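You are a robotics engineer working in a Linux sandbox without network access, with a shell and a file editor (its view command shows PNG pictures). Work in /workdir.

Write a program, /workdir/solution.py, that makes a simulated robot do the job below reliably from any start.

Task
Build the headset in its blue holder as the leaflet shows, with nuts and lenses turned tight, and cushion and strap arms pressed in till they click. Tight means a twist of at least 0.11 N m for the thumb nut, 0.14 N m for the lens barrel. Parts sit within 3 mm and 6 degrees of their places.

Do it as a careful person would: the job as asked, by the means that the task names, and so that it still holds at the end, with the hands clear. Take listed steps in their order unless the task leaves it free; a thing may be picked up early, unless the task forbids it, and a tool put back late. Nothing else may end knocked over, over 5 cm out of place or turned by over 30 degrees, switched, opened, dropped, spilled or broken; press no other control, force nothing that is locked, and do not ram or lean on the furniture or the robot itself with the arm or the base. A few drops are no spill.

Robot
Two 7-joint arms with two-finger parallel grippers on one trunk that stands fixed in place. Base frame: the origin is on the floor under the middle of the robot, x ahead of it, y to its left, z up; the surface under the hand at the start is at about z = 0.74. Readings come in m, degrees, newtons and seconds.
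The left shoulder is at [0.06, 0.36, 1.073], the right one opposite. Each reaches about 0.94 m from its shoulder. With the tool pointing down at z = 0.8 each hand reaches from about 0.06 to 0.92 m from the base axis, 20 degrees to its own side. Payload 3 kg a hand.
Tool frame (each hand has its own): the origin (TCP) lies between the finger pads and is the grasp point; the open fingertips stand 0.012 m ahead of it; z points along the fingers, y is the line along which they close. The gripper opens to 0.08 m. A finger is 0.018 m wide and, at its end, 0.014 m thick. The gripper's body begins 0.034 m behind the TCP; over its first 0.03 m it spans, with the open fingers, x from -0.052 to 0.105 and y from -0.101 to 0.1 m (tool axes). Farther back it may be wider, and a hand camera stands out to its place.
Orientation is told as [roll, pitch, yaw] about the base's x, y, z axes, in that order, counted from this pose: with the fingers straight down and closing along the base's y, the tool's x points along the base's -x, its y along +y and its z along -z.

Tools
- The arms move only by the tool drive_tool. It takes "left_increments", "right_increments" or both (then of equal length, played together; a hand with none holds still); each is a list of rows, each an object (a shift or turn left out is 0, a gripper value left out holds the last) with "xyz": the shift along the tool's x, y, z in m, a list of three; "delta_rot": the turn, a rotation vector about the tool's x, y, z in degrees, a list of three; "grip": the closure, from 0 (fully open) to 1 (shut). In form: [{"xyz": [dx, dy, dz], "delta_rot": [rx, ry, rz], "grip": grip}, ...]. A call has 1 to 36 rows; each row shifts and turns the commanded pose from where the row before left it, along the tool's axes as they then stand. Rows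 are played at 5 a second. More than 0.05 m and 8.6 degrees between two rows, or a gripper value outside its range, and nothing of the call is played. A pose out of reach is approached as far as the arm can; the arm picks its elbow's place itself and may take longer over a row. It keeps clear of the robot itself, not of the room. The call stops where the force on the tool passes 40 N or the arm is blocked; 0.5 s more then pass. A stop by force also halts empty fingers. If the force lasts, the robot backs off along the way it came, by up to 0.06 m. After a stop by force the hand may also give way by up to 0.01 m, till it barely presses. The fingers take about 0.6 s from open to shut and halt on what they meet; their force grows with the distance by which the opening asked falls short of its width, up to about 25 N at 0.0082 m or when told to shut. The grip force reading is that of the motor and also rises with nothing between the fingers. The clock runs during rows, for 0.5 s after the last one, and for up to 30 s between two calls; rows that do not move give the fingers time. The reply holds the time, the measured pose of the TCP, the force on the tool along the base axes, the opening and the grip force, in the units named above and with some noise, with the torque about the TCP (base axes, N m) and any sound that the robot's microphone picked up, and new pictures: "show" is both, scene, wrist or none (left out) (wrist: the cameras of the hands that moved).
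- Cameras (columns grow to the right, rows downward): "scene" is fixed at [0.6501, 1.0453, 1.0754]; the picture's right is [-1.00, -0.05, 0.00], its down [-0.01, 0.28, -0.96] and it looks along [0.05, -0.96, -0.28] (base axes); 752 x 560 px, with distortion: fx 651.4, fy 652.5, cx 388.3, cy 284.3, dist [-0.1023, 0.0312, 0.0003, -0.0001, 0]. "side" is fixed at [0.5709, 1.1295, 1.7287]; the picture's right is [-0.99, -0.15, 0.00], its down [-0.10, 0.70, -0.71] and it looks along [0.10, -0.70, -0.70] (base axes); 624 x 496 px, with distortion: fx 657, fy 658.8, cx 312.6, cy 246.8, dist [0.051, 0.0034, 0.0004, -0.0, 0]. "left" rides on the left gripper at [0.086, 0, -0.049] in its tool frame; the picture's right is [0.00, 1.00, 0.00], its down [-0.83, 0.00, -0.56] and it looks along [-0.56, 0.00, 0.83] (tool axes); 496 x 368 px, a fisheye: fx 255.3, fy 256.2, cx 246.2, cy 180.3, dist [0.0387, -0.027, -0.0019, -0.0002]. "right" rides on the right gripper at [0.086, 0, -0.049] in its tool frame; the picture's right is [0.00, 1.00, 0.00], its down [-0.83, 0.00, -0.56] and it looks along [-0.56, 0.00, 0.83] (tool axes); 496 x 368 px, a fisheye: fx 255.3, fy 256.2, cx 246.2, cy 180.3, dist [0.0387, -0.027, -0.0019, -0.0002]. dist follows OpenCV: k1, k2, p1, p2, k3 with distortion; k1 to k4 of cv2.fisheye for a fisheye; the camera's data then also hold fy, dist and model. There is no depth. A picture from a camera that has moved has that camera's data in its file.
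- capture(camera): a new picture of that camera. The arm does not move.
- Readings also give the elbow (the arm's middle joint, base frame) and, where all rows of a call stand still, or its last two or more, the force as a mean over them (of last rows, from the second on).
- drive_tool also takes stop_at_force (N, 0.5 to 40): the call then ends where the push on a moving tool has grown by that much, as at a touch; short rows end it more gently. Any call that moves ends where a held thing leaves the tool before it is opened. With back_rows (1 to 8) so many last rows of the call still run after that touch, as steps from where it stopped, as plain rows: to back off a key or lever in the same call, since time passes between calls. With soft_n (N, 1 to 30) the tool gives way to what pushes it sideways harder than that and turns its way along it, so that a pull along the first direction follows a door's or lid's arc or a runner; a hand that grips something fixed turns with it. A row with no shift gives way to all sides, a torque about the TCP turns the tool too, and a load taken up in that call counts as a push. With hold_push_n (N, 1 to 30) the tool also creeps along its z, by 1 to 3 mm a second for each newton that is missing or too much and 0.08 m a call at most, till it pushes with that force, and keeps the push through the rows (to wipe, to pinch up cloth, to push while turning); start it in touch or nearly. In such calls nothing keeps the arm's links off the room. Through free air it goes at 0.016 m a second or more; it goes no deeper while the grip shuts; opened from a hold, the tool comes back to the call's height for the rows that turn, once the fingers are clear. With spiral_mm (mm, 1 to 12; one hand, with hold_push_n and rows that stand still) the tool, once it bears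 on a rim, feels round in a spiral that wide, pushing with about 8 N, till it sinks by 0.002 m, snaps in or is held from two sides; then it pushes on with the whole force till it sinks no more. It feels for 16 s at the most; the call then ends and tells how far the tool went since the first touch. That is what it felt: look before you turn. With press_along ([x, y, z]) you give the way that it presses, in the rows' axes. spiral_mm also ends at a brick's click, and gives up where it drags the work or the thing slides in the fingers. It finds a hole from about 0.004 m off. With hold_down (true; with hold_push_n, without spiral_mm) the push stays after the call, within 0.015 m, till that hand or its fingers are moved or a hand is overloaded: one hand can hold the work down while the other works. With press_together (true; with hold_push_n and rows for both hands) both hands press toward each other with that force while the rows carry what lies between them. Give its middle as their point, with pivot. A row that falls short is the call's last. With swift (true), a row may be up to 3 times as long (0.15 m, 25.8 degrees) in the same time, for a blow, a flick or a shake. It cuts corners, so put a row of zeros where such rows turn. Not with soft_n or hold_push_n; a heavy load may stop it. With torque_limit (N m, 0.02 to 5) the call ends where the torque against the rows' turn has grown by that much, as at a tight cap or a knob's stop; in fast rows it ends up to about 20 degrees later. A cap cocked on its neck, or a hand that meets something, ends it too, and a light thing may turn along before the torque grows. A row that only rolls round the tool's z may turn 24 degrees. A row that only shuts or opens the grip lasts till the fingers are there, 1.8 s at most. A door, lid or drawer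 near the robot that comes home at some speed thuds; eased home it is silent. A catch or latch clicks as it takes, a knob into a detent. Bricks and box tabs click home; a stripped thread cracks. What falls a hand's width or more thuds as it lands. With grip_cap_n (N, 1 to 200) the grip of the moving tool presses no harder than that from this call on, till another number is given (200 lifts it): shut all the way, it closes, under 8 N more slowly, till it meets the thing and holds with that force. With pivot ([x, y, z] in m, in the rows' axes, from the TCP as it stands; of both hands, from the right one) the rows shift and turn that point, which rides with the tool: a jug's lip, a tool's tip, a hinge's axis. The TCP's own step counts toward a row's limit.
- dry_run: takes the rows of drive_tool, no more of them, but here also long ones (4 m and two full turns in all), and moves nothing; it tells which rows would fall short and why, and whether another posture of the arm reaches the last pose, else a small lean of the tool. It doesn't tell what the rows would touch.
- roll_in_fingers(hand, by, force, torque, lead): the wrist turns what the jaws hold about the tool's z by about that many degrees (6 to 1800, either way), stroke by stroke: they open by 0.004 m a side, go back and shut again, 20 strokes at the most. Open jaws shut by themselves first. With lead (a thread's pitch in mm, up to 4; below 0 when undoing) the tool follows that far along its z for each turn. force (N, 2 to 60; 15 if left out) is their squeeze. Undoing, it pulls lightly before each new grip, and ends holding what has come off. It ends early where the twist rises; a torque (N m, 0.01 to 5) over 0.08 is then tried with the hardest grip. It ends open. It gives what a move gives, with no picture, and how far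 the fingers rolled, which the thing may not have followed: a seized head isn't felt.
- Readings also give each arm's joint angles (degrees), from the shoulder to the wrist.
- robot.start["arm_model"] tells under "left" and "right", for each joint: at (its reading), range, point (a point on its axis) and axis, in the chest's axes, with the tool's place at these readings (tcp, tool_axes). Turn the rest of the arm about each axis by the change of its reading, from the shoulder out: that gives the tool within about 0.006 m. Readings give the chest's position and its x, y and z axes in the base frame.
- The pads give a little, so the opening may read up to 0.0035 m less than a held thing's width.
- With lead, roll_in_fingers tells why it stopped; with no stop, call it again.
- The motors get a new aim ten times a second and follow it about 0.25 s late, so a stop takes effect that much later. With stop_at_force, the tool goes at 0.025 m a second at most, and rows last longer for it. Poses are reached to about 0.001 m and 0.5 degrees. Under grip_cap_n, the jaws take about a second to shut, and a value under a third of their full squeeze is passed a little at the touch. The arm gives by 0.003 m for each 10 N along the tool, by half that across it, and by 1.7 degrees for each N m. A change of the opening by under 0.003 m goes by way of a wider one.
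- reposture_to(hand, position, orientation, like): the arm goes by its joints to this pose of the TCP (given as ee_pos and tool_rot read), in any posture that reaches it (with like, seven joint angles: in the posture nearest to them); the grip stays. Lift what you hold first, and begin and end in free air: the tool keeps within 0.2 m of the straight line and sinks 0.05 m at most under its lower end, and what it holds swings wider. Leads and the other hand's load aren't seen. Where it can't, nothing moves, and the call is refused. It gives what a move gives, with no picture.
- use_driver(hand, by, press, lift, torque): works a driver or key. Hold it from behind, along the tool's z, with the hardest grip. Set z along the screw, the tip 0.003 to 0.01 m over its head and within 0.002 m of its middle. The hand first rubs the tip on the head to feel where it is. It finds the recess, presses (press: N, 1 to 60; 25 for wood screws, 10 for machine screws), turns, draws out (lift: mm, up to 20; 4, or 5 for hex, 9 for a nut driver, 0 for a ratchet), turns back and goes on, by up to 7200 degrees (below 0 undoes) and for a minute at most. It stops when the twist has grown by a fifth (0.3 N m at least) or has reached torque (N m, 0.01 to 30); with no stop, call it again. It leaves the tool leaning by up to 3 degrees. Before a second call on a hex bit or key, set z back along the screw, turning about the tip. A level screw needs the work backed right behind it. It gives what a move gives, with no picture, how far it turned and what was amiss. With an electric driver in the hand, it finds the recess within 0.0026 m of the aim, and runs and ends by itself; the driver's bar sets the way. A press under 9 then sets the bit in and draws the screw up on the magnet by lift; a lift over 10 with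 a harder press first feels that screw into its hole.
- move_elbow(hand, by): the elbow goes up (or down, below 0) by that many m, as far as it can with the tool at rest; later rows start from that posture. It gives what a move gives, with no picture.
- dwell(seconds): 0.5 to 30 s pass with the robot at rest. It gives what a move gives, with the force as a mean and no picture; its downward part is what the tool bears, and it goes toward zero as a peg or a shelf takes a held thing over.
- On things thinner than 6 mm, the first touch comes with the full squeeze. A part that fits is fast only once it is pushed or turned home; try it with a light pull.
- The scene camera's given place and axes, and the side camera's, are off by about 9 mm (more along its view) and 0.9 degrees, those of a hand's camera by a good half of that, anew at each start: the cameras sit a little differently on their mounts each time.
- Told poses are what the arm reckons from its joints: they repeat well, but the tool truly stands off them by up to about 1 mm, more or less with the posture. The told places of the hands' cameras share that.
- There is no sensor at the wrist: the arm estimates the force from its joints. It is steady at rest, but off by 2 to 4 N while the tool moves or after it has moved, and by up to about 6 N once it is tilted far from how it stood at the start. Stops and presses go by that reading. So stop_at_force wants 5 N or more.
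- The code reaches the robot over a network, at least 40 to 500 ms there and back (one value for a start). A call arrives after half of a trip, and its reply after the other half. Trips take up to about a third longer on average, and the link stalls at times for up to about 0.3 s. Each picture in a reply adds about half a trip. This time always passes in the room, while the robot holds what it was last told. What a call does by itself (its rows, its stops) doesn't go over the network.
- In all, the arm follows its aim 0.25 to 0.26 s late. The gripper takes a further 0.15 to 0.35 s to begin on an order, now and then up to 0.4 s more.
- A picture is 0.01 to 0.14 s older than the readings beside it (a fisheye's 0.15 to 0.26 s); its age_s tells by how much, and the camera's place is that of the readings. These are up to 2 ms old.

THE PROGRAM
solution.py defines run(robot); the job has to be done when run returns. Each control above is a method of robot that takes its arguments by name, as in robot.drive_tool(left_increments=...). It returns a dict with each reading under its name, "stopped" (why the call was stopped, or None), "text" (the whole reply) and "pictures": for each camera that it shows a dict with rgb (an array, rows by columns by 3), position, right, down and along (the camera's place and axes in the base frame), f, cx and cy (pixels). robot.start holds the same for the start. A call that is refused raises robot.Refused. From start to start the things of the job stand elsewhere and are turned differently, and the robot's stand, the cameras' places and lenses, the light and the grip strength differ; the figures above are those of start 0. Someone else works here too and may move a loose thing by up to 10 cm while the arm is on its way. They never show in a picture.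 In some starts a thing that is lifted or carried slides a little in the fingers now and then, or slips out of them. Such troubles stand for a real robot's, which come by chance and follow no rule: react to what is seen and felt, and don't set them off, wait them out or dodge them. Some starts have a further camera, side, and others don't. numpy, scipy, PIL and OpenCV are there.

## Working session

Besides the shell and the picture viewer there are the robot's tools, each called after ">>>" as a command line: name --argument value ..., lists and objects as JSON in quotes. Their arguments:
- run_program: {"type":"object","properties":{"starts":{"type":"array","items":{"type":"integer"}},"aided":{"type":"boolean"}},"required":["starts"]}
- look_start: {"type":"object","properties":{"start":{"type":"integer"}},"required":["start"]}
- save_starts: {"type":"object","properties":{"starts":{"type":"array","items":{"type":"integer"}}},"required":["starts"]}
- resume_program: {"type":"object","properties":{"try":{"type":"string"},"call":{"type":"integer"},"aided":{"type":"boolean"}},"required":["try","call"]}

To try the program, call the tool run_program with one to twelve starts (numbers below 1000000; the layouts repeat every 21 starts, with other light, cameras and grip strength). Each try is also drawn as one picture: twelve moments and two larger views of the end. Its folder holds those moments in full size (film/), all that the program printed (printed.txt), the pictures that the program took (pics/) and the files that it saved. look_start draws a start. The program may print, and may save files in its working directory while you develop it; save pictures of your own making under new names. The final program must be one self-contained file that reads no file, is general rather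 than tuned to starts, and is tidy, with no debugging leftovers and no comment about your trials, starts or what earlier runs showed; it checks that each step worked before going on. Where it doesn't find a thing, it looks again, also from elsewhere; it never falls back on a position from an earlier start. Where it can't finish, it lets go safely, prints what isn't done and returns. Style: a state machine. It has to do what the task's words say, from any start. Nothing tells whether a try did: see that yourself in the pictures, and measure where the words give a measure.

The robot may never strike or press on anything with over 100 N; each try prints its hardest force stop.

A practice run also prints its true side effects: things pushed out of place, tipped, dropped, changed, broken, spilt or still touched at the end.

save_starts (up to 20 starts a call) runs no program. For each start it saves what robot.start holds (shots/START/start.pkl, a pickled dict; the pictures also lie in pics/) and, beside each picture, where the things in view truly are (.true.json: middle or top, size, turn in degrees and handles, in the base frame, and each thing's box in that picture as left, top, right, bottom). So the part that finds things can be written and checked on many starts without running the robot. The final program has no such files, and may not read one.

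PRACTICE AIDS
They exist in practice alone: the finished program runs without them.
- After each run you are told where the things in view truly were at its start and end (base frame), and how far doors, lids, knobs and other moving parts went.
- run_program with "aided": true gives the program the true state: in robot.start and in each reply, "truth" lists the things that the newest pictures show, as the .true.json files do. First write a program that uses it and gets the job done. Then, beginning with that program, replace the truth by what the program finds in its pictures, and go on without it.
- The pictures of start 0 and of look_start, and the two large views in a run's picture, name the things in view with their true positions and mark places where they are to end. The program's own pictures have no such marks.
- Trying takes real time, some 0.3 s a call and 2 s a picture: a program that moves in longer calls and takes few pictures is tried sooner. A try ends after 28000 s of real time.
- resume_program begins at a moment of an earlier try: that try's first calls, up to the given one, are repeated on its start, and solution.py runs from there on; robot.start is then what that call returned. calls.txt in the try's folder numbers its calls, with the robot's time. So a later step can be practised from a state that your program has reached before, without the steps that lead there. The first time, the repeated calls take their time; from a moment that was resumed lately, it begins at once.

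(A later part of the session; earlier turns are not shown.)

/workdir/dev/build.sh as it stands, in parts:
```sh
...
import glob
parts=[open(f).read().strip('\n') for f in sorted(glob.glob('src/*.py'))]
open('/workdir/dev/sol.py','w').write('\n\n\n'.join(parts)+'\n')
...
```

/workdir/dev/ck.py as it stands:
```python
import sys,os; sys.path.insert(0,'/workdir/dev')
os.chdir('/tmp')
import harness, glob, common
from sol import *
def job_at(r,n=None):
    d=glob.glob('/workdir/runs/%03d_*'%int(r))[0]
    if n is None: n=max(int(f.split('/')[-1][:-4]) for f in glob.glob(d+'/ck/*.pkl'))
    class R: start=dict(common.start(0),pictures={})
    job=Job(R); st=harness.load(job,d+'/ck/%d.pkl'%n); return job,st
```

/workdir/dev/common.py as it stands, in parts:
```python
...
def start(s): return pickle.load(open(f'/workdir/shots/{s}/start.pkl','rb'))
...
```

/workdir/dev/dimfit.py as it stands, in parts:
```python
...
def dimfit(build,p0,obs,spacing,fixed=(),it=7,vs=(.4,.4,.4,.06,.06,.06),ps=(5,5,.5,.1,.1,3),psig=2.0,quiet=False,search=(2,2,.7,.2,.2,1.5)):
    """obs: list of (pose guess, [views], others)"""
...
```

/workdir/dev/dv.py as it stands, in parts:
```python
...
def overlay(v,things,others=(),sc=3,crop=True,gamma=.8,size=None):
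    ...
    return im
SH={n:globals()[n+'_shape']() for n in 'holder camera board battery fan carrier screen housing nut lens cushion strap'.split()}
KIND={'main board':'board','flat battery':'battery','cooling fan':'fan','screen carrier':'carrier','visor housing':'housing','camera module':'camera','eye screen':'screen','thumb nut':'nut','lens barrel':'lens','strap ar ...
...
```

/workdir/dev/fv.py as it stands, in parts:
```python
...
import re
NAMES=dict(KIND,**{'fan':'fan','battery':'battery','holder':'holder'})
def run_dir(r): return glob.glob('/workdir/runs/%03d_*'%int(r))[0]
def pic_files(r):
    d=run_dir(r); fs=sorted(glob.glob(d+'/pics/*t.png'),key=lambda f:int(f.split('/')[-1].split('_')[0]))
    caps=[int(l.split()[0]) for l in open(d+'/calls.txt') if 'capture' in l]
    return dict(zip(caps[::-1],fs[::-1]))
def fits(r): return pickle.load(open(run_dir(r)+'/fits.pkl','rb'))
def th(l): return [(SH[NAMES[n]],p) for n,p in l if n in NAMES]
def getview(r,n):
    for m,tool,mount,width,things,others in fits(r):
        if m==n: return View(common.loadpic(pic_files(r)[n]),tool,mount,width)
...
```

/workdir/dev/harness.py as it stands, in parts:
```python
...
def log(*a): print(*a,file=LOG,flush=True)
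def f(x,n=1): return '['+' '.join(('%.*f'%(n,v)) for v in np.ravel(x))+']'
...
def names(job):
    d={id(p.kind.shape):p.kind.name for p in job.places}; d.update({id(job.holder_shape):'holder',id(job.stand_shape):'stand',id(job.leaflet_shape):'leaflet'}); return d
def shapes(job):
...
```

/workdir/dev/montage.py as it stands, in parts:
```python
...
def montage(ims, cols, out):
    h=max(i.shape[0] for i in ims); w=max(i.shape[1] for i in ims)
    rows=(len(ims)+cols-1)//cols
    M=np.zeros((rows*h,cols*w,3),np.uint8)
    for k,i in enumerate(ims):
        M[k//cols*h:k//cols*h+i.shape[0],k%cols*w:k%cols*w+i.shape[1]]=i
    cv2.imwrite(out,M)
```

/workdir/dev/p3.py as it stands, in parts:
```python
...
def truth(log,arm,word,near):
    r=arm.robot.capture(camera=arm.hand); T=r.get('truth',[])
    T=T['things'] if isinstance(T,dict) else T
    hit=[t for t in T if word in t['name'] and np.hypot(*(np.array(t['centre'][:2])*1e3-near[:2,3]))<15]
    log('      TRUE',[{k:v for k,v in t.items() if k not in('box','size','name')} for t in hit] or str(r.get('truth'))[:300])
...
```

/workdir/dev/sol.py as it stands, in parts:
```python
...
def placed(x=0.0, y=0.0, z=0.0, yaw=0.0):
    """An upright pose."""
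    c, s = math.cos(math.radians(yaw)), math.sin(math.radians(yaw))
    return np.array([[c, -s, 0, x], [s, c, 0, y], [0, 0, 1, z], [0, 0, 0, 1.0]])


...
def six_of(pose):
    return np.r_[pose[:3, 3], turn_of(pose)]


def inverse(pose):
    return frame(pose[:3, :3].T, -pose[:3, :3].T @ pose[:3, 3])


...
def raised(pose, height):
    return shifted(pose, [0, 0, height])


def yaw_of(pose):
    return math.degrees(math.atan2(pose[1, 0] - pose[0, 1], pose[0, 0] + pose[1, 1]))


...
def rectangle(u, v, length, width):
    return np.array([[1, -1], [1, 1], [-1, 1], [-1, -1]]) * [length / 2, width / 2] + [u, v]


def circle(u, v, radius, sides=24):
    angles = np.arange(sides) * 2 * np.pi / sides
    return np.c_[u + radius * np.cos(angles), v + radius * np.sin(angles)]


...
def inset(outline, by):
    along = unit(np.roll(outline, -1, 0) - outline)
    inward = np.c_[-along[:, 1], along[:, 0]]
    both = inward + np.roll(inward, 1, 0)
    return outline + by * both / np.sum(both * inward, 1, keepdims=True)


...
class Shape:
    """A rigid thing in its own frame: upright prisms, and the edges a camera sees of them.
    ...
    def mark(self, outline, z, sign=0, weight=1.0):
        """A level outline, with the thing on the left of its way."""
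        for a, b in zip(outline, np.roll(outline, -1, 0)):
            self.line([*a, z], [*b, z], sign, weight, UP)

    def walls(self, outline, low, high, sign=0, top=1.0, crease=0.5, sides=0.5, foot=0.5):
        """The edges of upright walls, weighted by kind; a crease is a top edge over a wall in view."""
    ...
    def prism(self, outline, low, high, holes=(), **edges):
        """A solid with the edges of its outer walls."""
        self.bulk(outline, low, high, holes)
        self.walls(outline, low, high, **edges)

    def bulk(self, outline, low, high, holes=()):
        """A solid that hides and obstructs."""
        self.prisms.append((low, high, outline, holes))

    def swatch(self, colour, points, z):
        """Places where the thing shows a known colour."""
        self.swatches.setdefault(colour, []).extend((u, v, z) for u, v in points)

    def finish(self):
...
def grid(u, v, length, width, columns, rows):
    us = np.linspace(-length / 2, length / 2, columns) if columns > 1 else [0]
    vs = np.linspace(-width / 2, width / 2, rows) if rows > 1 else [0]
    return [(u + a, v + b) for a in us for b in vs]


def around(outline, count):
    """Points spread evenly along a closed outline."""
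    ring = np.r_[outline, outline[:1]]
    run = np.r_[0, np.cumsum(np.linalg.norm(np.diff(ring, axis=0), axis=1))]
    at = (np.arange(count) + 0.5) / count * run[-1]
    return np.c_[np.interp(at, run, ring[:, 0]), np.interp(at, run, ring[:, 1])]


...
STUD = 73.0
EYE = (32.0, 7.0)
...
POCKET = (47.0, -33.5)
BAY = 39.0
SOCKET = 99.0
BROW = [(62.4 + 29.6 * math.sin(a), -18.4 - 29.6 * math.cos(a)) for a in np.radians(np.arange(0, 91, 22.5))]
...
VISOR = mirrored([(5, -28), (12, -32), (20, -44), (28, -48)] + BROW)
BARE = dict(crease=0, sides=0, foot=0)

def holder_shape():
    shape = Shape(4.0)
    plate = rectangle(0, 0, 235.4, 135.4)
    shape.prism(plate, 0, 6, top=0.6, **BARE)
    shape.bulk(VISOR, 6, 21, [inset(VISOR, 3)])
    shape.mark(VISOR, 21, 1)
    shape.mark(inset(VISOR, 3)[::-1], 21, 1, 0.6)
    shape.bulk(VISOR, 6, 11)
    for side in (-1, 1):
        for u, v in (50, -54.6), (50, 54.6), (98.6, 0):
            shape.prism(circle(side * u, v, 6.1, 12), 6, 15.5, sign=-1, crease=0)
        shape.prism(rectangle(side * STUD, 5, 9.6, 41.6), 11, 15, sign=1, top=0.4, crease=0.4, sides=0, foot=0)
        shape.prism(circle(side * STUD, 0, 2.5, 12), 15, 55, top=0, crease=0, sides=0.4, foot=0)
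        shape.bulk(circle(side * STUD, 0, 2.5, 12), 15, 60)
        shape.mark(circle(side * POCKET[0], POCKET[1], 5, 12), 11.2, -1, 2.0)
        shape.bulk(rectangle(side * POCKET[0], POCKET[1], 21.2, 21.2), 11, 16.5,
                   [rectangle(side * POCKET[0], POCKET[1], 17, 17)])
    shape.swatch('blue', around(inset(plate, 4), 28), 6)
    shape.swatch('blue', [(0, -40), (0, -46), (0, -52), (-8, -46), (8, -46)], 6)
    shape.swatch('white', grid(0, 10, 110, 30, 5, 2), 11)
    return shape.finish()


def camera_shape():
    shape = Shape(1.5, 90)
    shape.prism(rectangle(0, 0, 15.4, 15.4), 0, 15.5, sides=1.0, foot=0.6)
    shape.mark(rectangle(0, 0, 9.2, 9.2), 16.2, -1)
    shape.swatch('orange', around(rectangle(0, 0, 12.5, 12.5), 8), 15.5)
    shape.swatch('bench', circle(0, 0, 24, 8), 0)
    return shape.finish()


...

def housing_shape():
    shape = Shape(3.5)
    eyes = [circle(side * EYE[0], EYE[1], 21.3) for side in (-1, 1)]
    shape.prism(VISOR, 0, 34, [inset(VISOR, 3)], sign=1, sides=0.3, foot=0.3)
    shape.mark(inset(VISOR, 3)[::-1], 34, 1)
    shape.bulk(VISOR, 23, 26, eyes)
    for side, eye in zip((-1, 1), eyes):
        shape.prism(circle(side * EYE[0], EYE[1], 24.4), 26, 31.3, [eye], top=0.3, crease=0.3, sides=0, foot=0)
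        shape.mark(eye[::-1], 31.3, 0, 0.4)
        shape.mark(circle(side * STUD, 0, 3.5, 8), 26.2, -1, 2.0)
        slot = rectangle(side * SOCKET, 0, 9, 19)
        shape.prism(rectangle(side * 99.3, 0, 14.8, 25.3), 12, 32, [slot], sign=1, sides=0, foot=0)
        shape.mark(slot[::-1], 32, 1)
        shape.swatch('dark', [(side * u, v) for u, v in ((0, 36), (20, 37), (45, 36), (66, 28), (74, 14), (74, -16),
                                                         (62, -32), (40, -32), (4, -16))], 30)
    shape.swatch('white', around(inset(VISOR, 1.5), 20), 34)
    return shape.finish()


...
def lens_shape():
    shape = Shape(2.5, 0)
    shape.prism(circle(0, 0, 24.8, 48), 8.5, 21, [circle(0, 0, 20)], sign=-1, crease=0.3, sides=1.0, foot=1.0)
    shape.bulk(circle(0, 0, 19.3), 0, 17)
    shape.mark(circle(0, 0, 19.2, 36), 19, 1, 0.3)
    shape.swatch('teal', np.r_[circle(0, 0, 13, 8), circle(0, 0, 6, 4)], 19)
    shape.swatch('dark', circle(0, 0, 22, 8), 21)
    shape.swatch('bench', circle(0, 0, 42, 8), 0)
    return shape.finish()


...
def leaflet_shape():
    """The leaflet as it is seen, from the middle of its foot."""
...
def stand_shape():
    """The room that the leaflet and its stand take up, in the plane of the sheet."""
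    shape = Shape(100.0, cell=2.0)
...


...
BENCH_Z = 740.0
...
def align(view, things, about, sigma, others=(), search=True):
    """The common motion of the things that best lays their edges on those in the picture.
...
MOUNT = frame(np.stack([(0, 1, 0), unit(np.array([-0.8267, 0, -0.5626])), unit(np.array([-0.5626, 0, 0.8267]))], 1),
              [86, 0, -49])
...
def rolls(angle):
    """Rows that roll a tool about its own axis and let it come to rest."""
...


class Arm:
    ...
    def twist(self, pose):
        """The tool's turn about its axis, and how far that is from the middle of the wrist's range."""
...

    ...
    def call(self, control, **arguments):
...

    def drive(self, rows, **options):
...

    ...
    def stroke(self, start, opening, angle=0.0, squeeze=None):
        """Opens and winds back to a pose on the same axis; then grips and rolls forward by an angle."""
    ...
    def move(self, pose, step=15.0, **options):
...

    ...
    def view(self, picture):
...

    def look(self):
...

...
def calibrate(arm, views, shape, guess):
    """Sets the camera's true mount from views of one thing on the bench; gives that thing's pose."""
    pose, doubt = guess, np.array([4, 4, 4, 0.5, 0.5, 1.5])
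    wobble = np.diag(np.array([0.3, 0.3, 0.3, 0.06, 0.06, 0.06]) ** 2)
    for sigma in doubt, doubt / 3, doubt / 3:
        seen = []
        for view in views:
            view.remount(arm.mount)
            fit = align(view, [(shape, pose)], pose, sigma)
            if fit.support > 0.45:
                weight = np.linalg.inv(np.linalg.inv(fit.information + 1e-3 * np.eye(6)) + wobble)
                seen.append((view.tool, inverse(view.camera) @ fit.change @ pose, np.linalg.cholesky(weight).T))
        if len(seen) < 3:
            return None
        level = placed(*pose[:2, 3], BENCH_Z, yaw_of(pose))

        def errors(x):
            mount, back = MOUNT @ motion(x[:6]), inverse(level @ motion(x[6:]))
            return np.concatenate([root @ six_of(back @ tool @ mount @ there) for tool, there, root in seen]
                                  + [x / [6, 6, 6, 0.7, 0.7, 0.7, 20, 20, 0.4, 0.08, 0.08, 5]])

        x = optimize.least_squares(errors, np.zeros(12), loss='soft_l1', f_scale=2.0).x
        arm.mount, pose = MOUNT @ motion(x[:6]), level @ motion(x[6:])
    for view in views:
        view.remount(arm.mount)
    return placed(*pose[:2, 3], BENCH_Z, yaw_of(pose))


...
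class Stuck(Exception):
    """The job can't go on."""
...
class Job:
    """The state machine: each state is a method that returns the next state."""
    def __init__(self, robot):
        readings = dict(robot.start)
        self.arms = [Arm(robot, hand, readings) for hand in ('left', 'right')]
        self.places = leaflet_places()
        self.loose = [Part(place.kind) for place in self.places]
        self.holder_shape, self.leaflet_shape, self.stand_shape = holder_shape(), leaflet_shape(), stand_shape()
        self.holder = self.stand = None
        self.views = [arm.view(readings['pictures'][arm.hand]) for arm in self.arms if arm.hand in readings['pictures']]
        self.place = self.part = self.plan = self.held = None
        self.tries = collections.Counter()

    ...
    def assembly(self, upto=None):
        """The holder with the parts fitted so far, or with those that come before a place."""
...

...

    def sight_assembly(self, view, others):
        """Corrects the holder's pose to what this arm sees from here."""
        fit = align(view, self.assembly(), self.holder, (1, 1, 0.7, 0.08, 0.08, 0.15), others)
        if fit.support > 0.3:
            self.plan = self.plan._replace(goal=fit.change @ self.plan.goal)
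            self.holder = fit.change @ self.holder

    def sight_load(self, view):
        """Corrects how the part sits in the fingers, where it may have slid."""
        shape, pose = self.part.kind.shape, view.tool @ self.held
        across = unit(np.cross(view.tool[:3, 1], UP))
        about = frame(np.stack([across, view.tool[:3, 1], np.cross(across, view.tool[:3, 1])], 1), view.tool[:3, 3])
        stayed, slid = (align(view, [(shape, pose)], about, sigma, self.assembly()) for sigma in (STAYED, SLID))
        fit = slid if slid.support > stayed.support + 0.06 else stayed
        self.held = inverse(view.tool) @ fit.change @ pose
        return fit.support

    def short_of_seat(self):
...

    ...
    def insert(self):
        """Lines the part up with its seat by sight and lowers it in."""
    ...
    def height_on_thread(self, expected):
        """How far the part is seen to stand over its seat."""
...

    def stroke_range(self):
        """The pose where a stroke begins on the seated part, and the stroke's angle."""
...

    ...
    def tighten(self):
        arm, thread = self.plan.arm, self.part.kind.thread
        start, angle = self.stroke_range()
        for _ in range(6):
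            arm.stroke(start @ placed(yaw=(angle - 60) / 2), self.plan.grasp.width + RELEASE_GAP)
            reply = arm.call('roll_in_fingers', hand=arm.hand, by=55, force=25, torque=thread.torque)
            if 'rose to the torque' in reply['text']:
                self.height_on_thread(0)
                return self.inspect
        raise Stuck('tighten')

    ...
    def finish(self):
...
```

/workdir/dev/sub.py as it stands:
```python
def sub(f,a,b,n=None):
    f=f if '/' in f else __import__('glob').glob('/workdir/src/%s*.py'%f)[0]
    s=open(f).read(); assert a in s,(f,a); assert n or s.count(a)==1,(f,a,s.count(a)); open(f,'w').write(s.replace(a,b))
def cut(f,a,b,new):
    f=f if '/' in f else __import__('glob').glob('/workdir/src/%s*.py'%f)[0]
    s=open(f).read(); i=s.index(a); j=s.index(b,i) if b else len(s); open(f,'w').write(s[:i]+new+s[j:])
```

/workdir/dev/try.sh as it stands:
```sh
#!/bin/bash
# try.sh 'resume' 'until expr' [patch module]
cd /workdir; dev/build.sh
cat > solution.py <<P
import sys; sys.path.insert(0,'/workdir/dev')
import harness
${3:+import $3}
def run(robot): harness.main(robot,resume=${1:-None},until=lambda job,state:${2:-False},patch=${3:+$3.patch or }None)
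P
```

View /workdir/v/a.png

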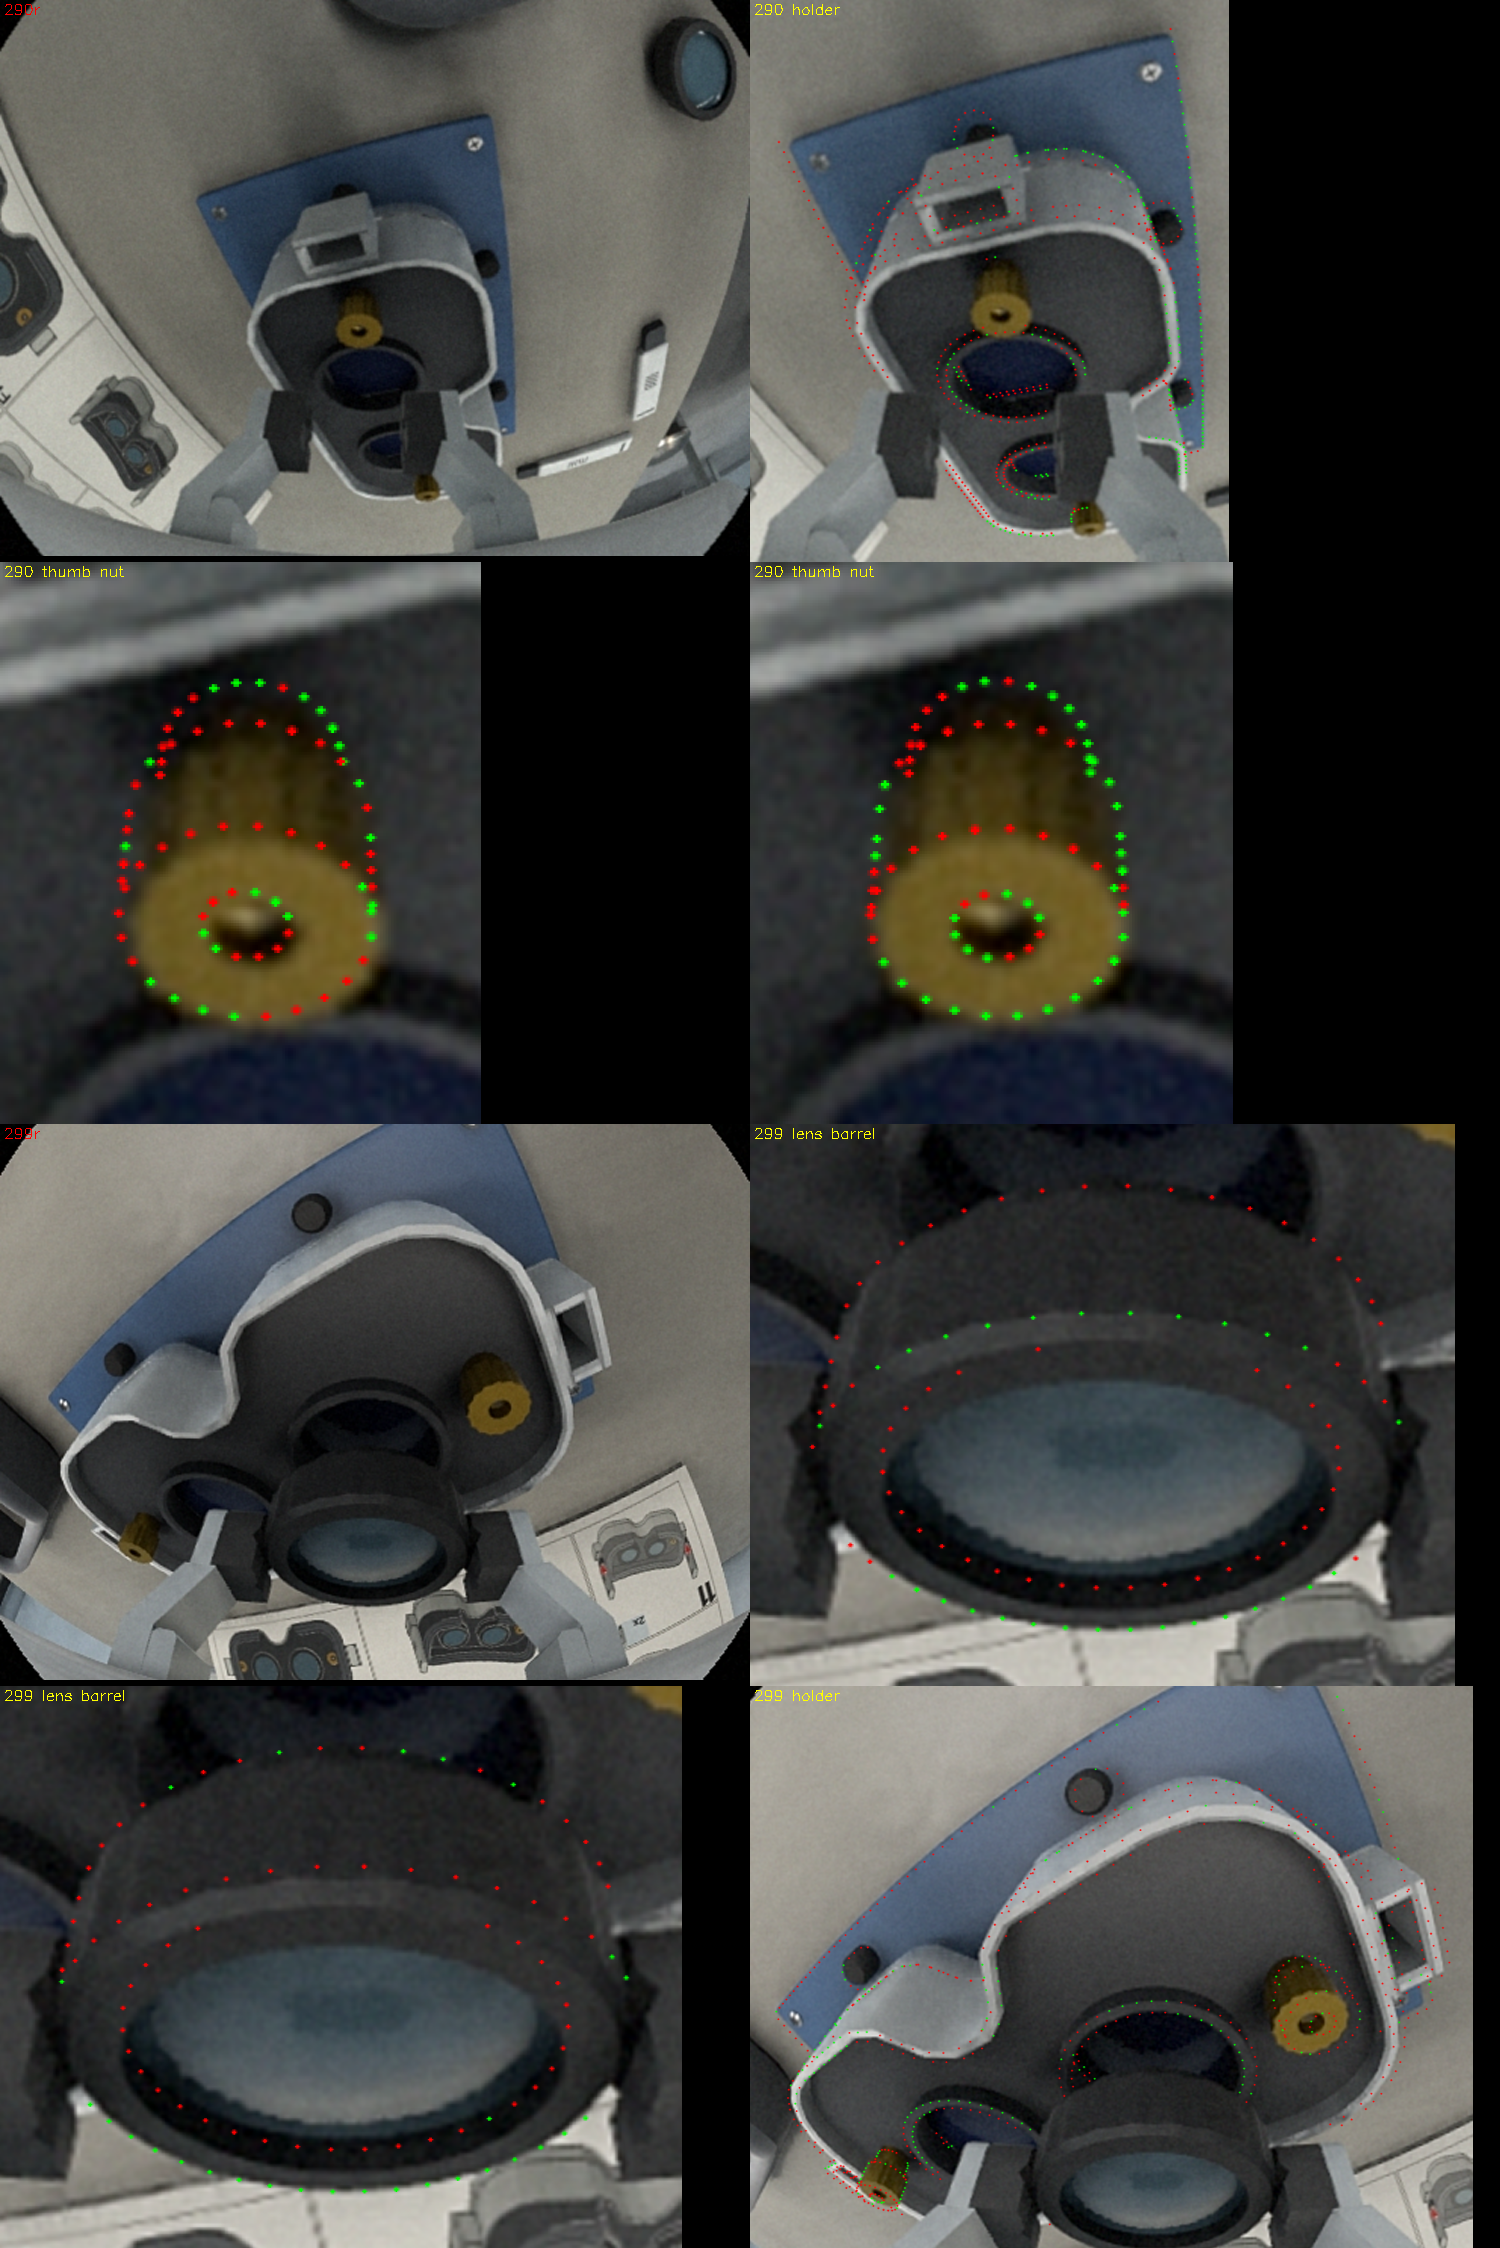

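```bash
cd /workdir; cat > dev/t22.py <<'P'
from fv import *
from ck import job_at
job,_=job_at(21)
print('holder',six_of(job.holder), 'mounts',[six_of(inverse(MOUNT)@a.mount) for a in job.arms])
pl=Shape(4.0); pl.prism(rectangle(0,0,235.4,135.4),0,6,top=0.6,**BARE)
for side in(-1,1):
    for u,v in (50,-54.6),(50,54.6),(98.6,0): pl.prism(circle(side*u,v,6.1,12),6,15.5,sign=-1,crease=0)
pl.finish()
ref=placed(760.5,0,740,-90.3)
for n in (247,267,273,290,299,305):
    v=getview(21,n); H=ref@placed(0,0,21)
    F=[f for f in fits(21) if f[0]==n and f[4][0][0]=='holder'][0]; ot=th(F[5])
    a=align(v,[(pl,ref)],ref,(2,2,1.5,.1,.1,1),[(SH['housing'],H)]+ot); b=align(v,[(SH['housing'],H)],ref,(2,2,1.5,.1,.1,1),ot)
    print(n,'used',six_of(inverse(ref)@F[4][0][1]),'\n   plate %.2f'%a.support,a.count,six_of(inverse(ref)@a.change@ref),' housing %.2f'%b.support,b.count,six_of(inverse(ref)@b.change@ref))
P
python3 dev/t22.py
```

```text
holder [761.22   0.3  738.71   0.08  -0.18 -90.23] mounts [array([ 1.32,  2.55,  6.64, -0.51,  0.25,  0.2 ]), array([ 4.3 , -0.16, -4.54,  0.11,  0.44,  0.02])]
247 used [-0.3   0.72 -1.29  0.17 -0.06  0.07] 
   plate 0.69 121 [-0.1  -0.47  0.46 -0.   -0.    0.33]  housing 0.60 425 [-1.59  0.02 -0.13  0.   -0.01  0.09]
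267 used [ 0.2   0.74 -1.69  0.17 -0.06  0.08] 
   plate 0.66 79 [-0.36 -0.32 -0.12  0.    0.    0.07]  housing 0.48 312 [-0.73  0.22 -0.43  0.    0.01 -0.21]
273 used [-1.73  0.74 -0.59  0.17 -0.08  0.07] 
   plate 0.63 70 [-0.51 -0.32 -0.14  0.01  0.    0.02]  housing 0.47 234 [ 0.05  0.16 -0.44 -0.    0.02  0.79]
290 used [-0.48  1.22 -1.26  0.17 -0.06  0.07] 
   plate 0.74 110 [-0.06 -0.44  0.08 -0.    0.01  0.08]  housing 0.62 372 [-0.63  0.22  0.03  0.    0.02  0.11]
299 used [ 1.01  2.08 -1.68  0.17 -0.06  0.06] 
   plate 0.76 105 [ 0.45 -0.67  0.31  0.    0.01  0.3 ]  housing 0.47 420 [-0.8   0.38  0.02  0.   -0.01  0.25]
305 used [ 0.71  2.07 -1.52  0.17 -0.06  0.05] 
   plate 0.77 103 [ 0.58 -0.61  0.26 -0.   -0.01  0.34]  housing 0.47 375 [ 0.68  0.96  0.02  0.01 -0.02  0.47]
```

```bash
cd /workdir; cat dev/t18.py; python3 - <<'P'
import sys; sys.path.insert(0,'dev')
from fv import *
pf=pic_files(21); ims=[]
for n,(x0,y0,x1,y1) in ((293,(170,130,330,260)),(297,(150,200,350,350)),(305,(150,200,350,350)),(305,(300,90,460,220))):
    im=cv2.imread(pf[n])[y0:y1,x0:x1]; im=(255*(im/255.)**.6).astype(np.uint8); ims.append(cv2.resize(im,(740,560),interpolation=cv2.INTER_CUBIC))
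montage(ims,2,'v/a.png')
P
```

```text
from fv import *
from dimfit import dimfit
F=fits(9)
def pose(n,name,F=F): return [t for m,_,_,_,t,_ in F if m==n and t[0][0]==name][-1][0][1]
def housing(shape,p):
    eyes = [circle(side * p.eu, p.ev, p.ri) for side in (-1, 1)]
    shape.prism(inset(VISOR,p.io), 0, p.rim, [inset(VISOR, 3)], sign=1, sides=0.3, foot=0.3)
    shape.mark(inset(VISOR, p.ii)[::-1], p.rim, 1)
    shape.bulk(VISOR, 23, 26.5, eyes)
    for side, eye in zip((-1, 1), eyes):
        shape.prism(circle(side * p.eu, p.ev, p.ro), 26.5, p.ct, [eye], sign=0, top=0.4, crease=0.4, sides=0, foot=0)
        shape.mark(eye[::-1], p.ct, 0, 0.5)
        shape.mark(circle(side * STUD, p.hv, p.hr, 8), p.deck, -1, 2.0)
        slot = rectangle(side * p.su, p.sv, p.sl, p.sw)
        shape.prism(rectangle(side * p.ou, p.sv, p.ol, p.ow), 12, p.st, [slot], sign=1, sides=0, foot=0)
        shape.mark(slot[::-1], p.st, 1)
obs=[(pose(235,'visor housing'),[getview(9,n) for n in (235,241)])]+[(pose(n,'visor housing'),[getview(9,n)]) for n in (243,)]
V=views('006_start0',[]) 
r=dimfit(housing,dict(eu=32,ev=7,ri=21.1,ro=23.75,ct=32.7,io=0,ii=3,rim=34,hv=0,hr=3.3,deck=26.5,su=99.6,sv=0,sl=9,sw=19,ou=99.6,ol=14.8,ow=25,st=32),obs,2.,ps=(5,5,.5,.5,.5,3),vs=(.4,.4,.3,.06,.06,.06))
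montage([overlay(v,t,o,size=(750,450),gamma=.55) for v,t,o in r],2,'/workdir/v/a.png')
```

View /workdir/v/a.png

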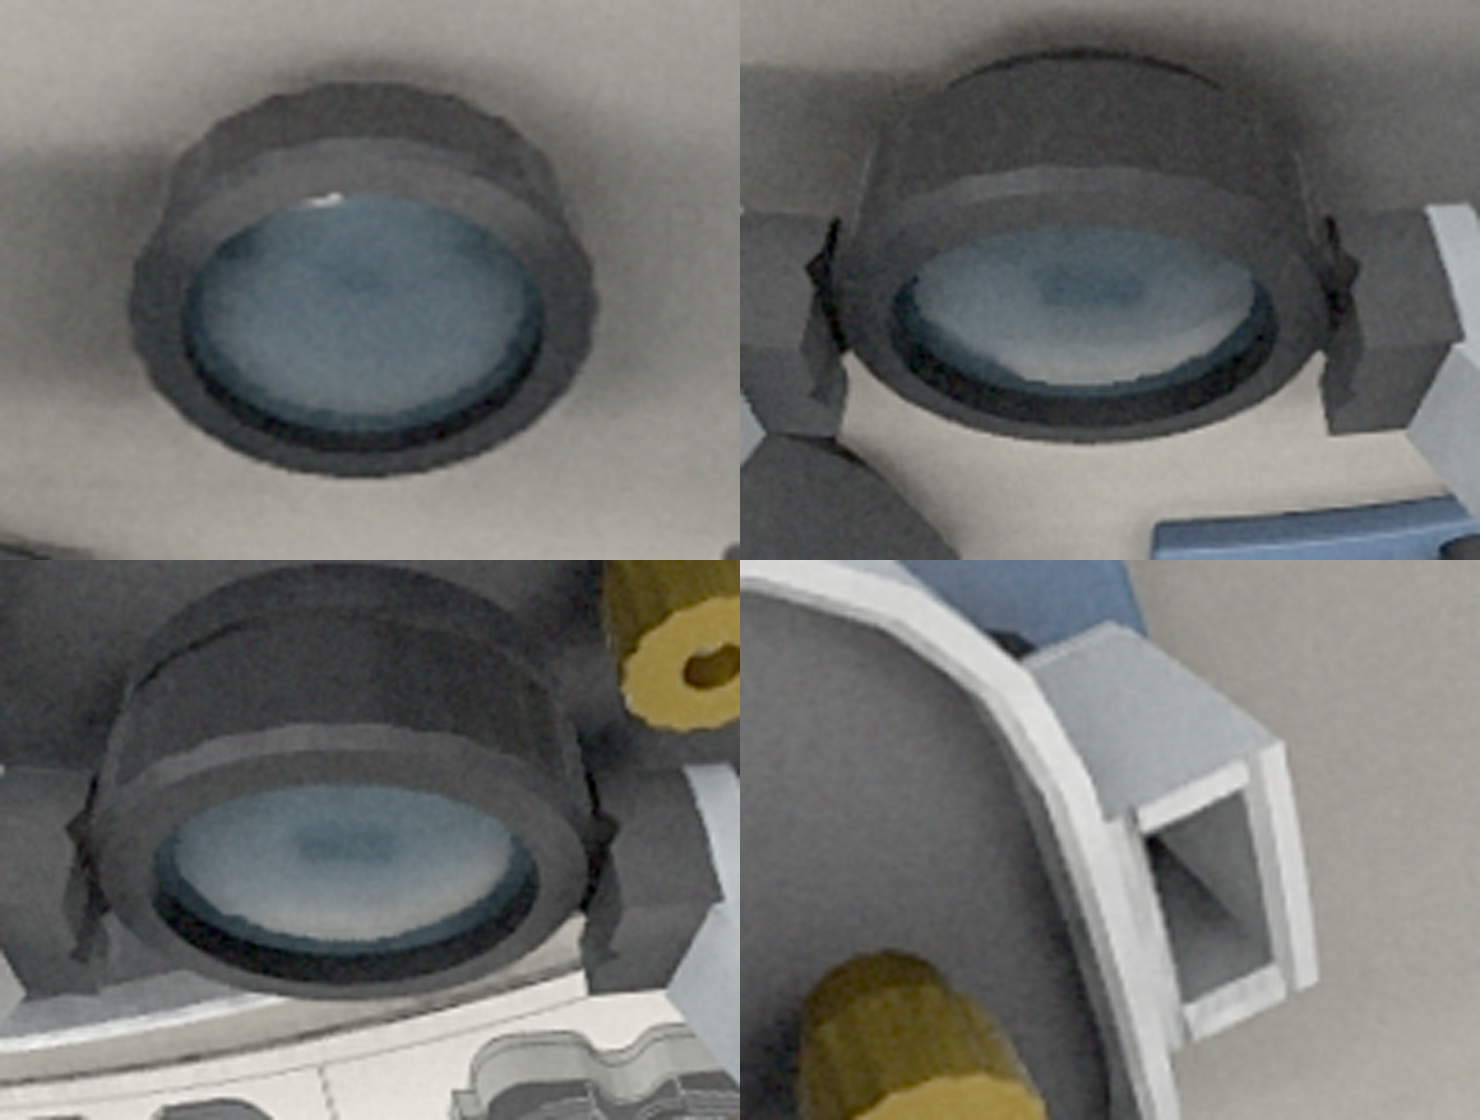

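```bash
cd /workdir; cat > dev/t23.py <<'P'
from fv import *
from dimfit import dimfit
F=fits(21)
def pose(n,name,F=F): return [t for m,_,_,_,t,_ in F if m==n and t[0][0]==name][0][0][1]
def lens(shape,p):
    rim=circle(0,0,p.ri,36)
    shape.prism(circle(0,0,p.ro,48),p.low,p.sh,[rim],sign=-1,top=0,crease=1,sides=1,foot=.7)
    shape.prism(circle(0,0,p.rt,48),p.sh,p.top,[rim],sign=-1,crease=0,sides=0,foot=0)
    shape.bulk(circle(0,0,19.3),0,16)
    shape.walls(rim[::-1],p.gl,p.top,sign=-1,top=1,crease=1,sides=0,foot=.7)
obs=[(pose(293,'lens barrel'),[getview(21,n) for n in (293,297)])]+[(pose(n,'lens barrel'),[getview(21,n)]) for n in (299,305)]
r=dimfit(lens,dict(ro=24.6,low=8.5,sh=20,rt=23.3,top=21.5,ri=20,gl=17.5),obs,1.5,ps=(1,1,.1,.1,.1,.01),vs=(.4,.4,.2,.06,.06,.06),search=(1,1,.5,.1,.1,.01))
ims=[overlay(v,t,o,size=(500,380),gamma=.55) for v,t,o in r]
def housing(shape,p):
    eyes = [circle(side * p.eu, p.ev, p.ri) for side in (-1, 1)]
    V=VISOR*[p.su_,p.sv_]/100
    shape.prism(V, 0, p.rim, [inset(V, p.ii)], sign=1, sides=0.3, foot=0.0)
    shape.walls(inset(V, p.ii)[::-1],p.deck, p.rim, sign=1,top=1,crease=.3,sides=0,foot=.5)
    shape.bulk(V, 22, 25, eyes)
    for side, eye in zip((-1, 1), eyes):
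        shape.prism(circle(side * p.eu, p.ev, p.ro), 25, p.ct, [eye], sign=0, top=0.4, crease=0.4, sides=0, foot=0)
        shape.mark(eye[::-1], p.ct, 0, 0.5)
        slot = rectangle(side * p.su, p.sv, p.sl, p.sw)
        shape.prism(rectangle(side * p.ou, p.sv, p.ol, p.ow), p.sb, p.st, [slot], sign=1, sides=.3, foot=.3)
        shape.mark(slot[::-1], p.st, 1)
ref=placed(760.5,0,740,-90.3); obs=[]
for n in (247,267,273,290,299,305):
    f=[f for f in F if f[0]==n and f[4][0][0]=='holder'][0]
    obs.append((ref@placed(-.6,.2,21),[getview(21,n)],th(f[5])+[(SH['nut'],ref@placed(-73,0,47.5))]))
r=dimfit(housing,dict(eu=32,ev=7,ri=21.3,ro=24.4,ct=31.3,su_=100,sv_=100,ii=3,rim=34,deck=26,su=99,sv=0,sl=9,sw=19,ou=99.3,ol=14.8,ow=25.3,st=32,sb=12),obs,2.,ps=(2,2,.05,.05,.05,1),vs=(.2,.2,.25,.06,.06,.06))
ims+=[overlay(v,t,o,size=(500,380),gamma=.55) for v,t,o in r[3:5]]
montage(ims,3,'/workdir/v/a.png')
P
python3 dev/t23.py
```

```text
lens ro=24.49(0.14) low=7.27(0.43) sh=20.25(0.33) rt=23.47(0.14) top=21.51(0.30) ri=18.92(0.11) gl=17.36(0.32)
  sup [0.53 0.52 0.5  0.51] bloom [-0.02  0.   -0.05 -0.01]
  pose [array([ 582.97, -130.06,  739.79,    0.  ,   -0.05,    0.  ]), array([768.47,  32.25, 806.61,   0.12,  -0.47, -29.75]), array([767.3 ,  31.84, 788.08,  -0.18,   0.33, -30.24])] view rms [0.18 0.14 0.06 0.   0.01 0.  ]
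housing eu=32.08(0.15) ev=6.81(0.09) ri=21.29(0.11) ro=23.74(0.14) ct=31.38(0.35) su_=100.11(0.39) sv_=99.64(0.39) ii=2.65(0.06) rim=33.98(0.34) deck=25.84(0.38) su=99.60(0.39) sv=0.12(0.07) sl=9.05(0.10) sw=18.35(0.16) ou=99.63(0.39) ol=16.00(0.16) ow=25.11(0.14) st=31.67(0.35) sb=11.88(0.82)
  sup [0.66 0.62 0.57 0.64 0.53 0.54] bloom [-0.05 -0.13 -0.17 -0.18 -0.15 -0.34]
  pose [array([760.67,   1.32, 761.01,   0.02,  -0.01, -90.23]), array([760.77,   1.05, 761.  ,   0.01,   0.01, -90.58]), array([760.63,   0.32, 761.  ,   0.01,  -0.  , -89.57])] view rms [0.01 0.   0.1  0.01 0.02 0.  ]
```

View /workdir/v/a.png

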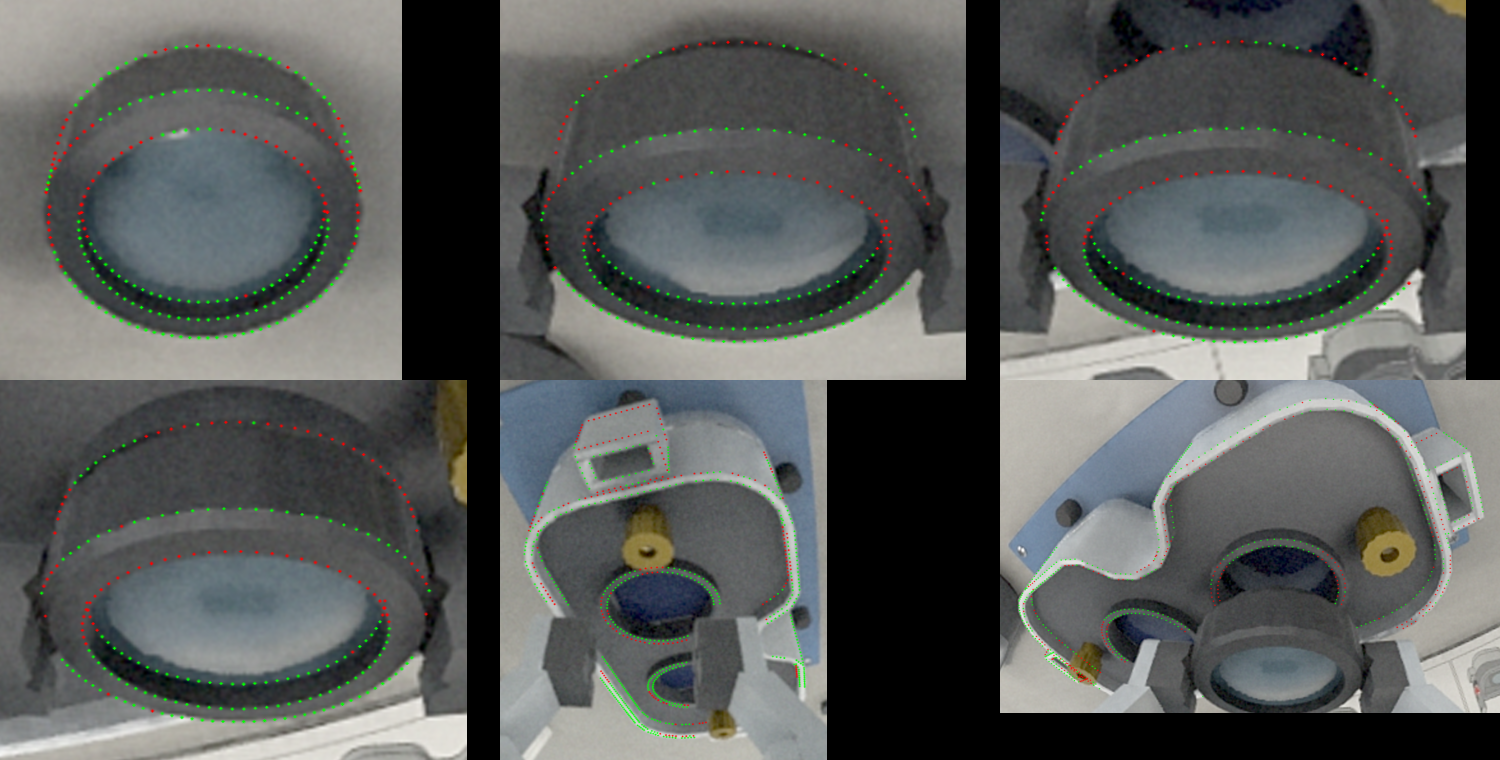

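```bash
cd /workdir; python3 - <<'P'
import sys; sys.path.insert(0,'dev')
from sub import *
cut('30','def holder_shape():','def camera_shape():','''def cover_shape(shape=None):
    """The front cover with its studs and camera pockets, alone or added to a shape."""
    shape = shape or Shape(4.0)
    shape.bulk(VISOR, 6, 21, [inset(VISOR, 3)])
    shape.mark(VISOR, 21, 1)
    shape.mark(inset(VISOR, 3)[::-1], 21, 1, 0.6)
    shape.bulk(VISOR, 6, 11)
    for side in (-1, 1):
        shape.prism(rectangle(side * STUD, 5, 9.6, 41.6), 11, 15, sign=1, top=0.4, crease=0.4, sides=0, foot=0)
        shape.prism(circle(side * STUD, 0, 2.5, 12), 15, 55, top=0, crease=0, sides=0.4, foot=0)
        shape.bulk(circle(side * STUD, 0, 2.5, 12), 15, 60)
        shape.mark(circle(side * POCKET[0], POCKET[1], 5, 12), 11.2, -1, 2.0)
        shape.bulk(rectangle(side * POCKET[0], POCKET[1], 21.2, 21.2), 11, 16.5,
                   [rectangle(side * POCKET[0], POCKET[1], 17, 17)])
    shape.swatch('white', grid(0, 10, 110, 30, 5, 2), 11)
    return shape.finish()


def holder_shape():
    """The blue holder with the front cover between its posts."""
    shape = Shape(4.0)
    plate = rectangle(0, 0, 235.4, 135.4)
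    shape.prism(plate, 0, 6, top=0.6, **BARE)
    for side, (u, v) in itertools.product((-1, 1), ((50, -54.6), (50, 54.6), (98.6, 0))):
        shape.prism(circle(side * u, v, 6.1, 12), 6, 15.5, sign=-1, crease=0)
    shape.swatch('blue', around(inset(plate, 4), 28), 6)
    shape.swatch('blue', [(0, -40), (0, -46), (0, -52), (-8, -46), (8, -46)], 6)
    return cover_shape(shape)


''')
cut('30','def housing_shape():',"        shape.swatch('dark', [(side * u, v)",'''def housing_shape():
    shape = Shape(3.5)
    eyes = [circle(side * EYE[0], EYE[1], 21.3) for side in (-1, 1)]
    shape.prism(VISOR, 0, 34, [inset(VISOR, 2.7)], sign=1, sides=0.3, foot=0.1)
    shape.walls(inset(VISOR, 2.7)[::-1], 25.9, 34, sign=1, crease=0.3, sides=0)
    shape.bulk(VISOR, 22, 25.5, eyes)
    for side, eye in zip((-1, 1), eyes):
        shape.prism(circle(side * EYE[0], EYE[1], 23.8), 25.5, 31.3, [eye], top=0.4, crease=0.4, sides=0, foot=0)
        shape.mark(eye[::-1], 31.3, 0, 0.5)
        shape.mark(circle(side * STUD, 0, 3.5, 8), 26.2, -1, 2.0)
        slot = rectangle(side * SOCKET, 0, 9, 18.5)
        shape.prism(rectangle(side * SOCKET, 0, 15.8, 25.1), 12, 31.8, [slot], sign=1, sides=0.3, foot=0.2)
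        shape.mark(slot[::-1], 31.8, 1, 1.5)
''')
sub('30','SOCKET = 99.0','SOCKET = 99.5')
cut('30',"    shape.prism(circle(0, 0, 24.8, 48)","    shape.swatch('teal'",'''    bore = circle(0, 0, 18.9, 36)
    shape.prism(circle(0, 0, 24.5, 48), 7.3, 20.2, [bore], sign=-1, top=0, crease=1.0, sides=0.7, foot=0.7)
    shape.prism(circle(0, 0, 23.5, 48), 20.2, 21.5, [bore], sign=-1, **BARE)
    shape.walls(bore[::-1], 17.4, 21.5, top=0.5, crease=1.0, sides=0, foot=0.7)
    shape.bulk(circle(0, 0, 19.3), 0, 16.5)
''')
sub('10','''def yaw_of(pose):''','''def levelled(pose, z):
    return placed(*pose[:2, 3], z, yaw_of(pose))


def yaw_of(pose):''')
import re,glob
for f in glob.glob('src/*.py'):
    s=open(f).read(); t=s.replace('placed(*pose[:2, 3], BENCH_Z, yaw_of(pose))','levelled(pose, BENCH_Z)')
    if t!=s: open(f,'w').write(t)
sub('70','''        self.holder_shape, self.leaflet_shape, self.stand_shape = holder_shape(), leaflet_shape(), stand_shape()
''','''        self.holder_shape, self.cover_shape = holder_shape(), cover_shape()
        self.leaflet_shape, self.stand_shape = leaflet_shape(), stand_shape()
''')
cut('70','    def sight_assembly(','    def sight_load(','''    def sight_assembly(self, view, others):
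        """Corrects the headset's pose, which has some play in the holder, by its outermost parts."""
        housing = next(index for index, place in enumerate(self.places) if place.name == 'visor housing')
        things = [(self.cover_shape, self.holder)] + self.assembly()[1:]
        things = things[housing + 1:] or things
        fit = align(view, things, self.holder, (1.2, 1.2, 0.5, 0.08, 0.08, 0.5), others)
        if fit.support > 0.3:
            holder = levelled(fit.change @ self.holder, BENCH_Z)
            self.plan = self.plan._replace(goal=holder @ inverse(self.holder) @ self.plan.goal)
            self.holder = holder

''')
sub('dev/harness.py',"id(job.stand_shape):'stand'","id(job.cover_shape):'cover',id(job.stand_shape):'stand'")
sub('dev/dv.py',"'holder camera","'cover holder camera")
sub('dev/fv.py',"'holder':'holder'","'holder':'holder','cover':'cover'")
P
cat > dev/p4.py <<'P'
from sol import *
import sol
from p3 import truth
def patch(job,log):
    loc=inverse(job.holder)@job.plan.goal; job.holder=levelled(job.holder,740); job.plan=job.plan._replace(goal=job.holder@loc)
    def screw(job):
        arm=job.plan.arm; view=arm.look(); job.sight_load(view); job.sight_assembly(view,[(job.part.kind.shape,view.tool@job.held)])
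        g=job.plan.goal
        T=lambda: truth(log,arm,'lens',g)
        T(); start,angle=job.stroke_range(); log('range',angle,arm.twist(start),arm.twist(arm.pose))
        arm.move(raised(arm.pose,-0.5))
        arm.drive(rolls(angle - arm.twist(start)[0] + arm.twist(arm.pose)[0])); T()
        h=job.short_of_seat(); job.held=None
        for i in range(9):
            arm.stroke(raised(start,max(0,h-1)),54.5,angle,47.5); T(); h=job.height_on_thread(max(0,h-.5))
        for t in (.2,.3,.4,.5,.7):
            arm.stroke(start@placed(yaw=20),54.5)
            arm.call('roll_in_fingers',hand=arm.hand,by=55,torque=t,force=25); T()
        raise Stuck('test')
    Job.screw=screw
P
dev/try.sh "('021_start5',305)" "False" p4
```

```text
(no output)
```

>>> resume_program --try "021_start5" --call 305 --aided true

```text
start 5: the program ran to its end; ended at 888 s after 47 calls; force stops 0; side effects: none; picture: runs/022_start5/film.png
truly, at the start (base frame, m): main board middle [0.792, 0.453, 0.746], turned 154.0 degrees; flat battery middle [0.647, 0.131, 0.745], turned -57.0 degrees; cooling fan middle [0.699, 0.288, 0.745], turned 75.0 degrees; screen carrier middle [0.823, 0.218, 0.749], turned -84.0 degrees; visor housing middle [0.848, -0.279, 0.757], turned -86.0 degrees; camera module middle [0.581, -0.024, 0.748], turned 126.0 degrees; eye screen middle [0.582, 0.456, 0.745], turned 6.0 degrees; camera module middle [0.603, 0.253, 0.748], turned -8.0 degrees; eye screen middle [0.926, 0.264, 0.745], turned -59.0 degrees; thumb nut middle [0.836, -0.14, 0.748], turned -37.0 degrees; lens barrel middle [0.584, -0.13, 0.751], turned -61.0 degrees; strap arm middle [0.578, 0.095, 0.745], turned 99.0 degrees; thumb nut middle [0.678, -0.453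, 0.748], turned -76.0 degrees; lens barrel middle [0.581, -0.288, 0.751], turned -120.0 degrees; strap arm middle [0.665, 0.006, 0.745], turned -109.0 degrees; face cushion middle [0.703, -0.251, 0.767], turned -78.0 degrees
truly, at the end (base frame, m): screen carrier middle [0.767, 0.001, 0.767], turned -90.0 degrees; visor housing middle [0.761, 0.001, 0.779], turned -90.0 degrees; eye screen middle [0.769, -0.031, 0.778], turned 0.0 degrees; thumb nut middle [0.761, -0.072, 0.796], turned -81.0 degrees; lens barrel middle [0.768, 0.033, 0.797], turned -178.0 degrees; strap arm middle [0.578, 0.095, 0.745], turned 99.0 degrees; thumb nut middle [0.76, 0.074, 0.796], turned 154.0 degrees; lens barrel middle [0.581, -0.288, 0.751], turned -120.0 degrees; strap arm middle [0.63, 0.201, 0.745], turned 180.0 degrees; face cushion middle [0.703, -0.251, 0.767], turned -78.0 degrees; front cover middle [0.761, 0.001, 0.775], turned -90.0 degrees; leaflet middle [1.024, -0.035, 0.873], turned -90.0 degrees
STUCK test
done ['right thumb nut'] calls 352 real 144
```

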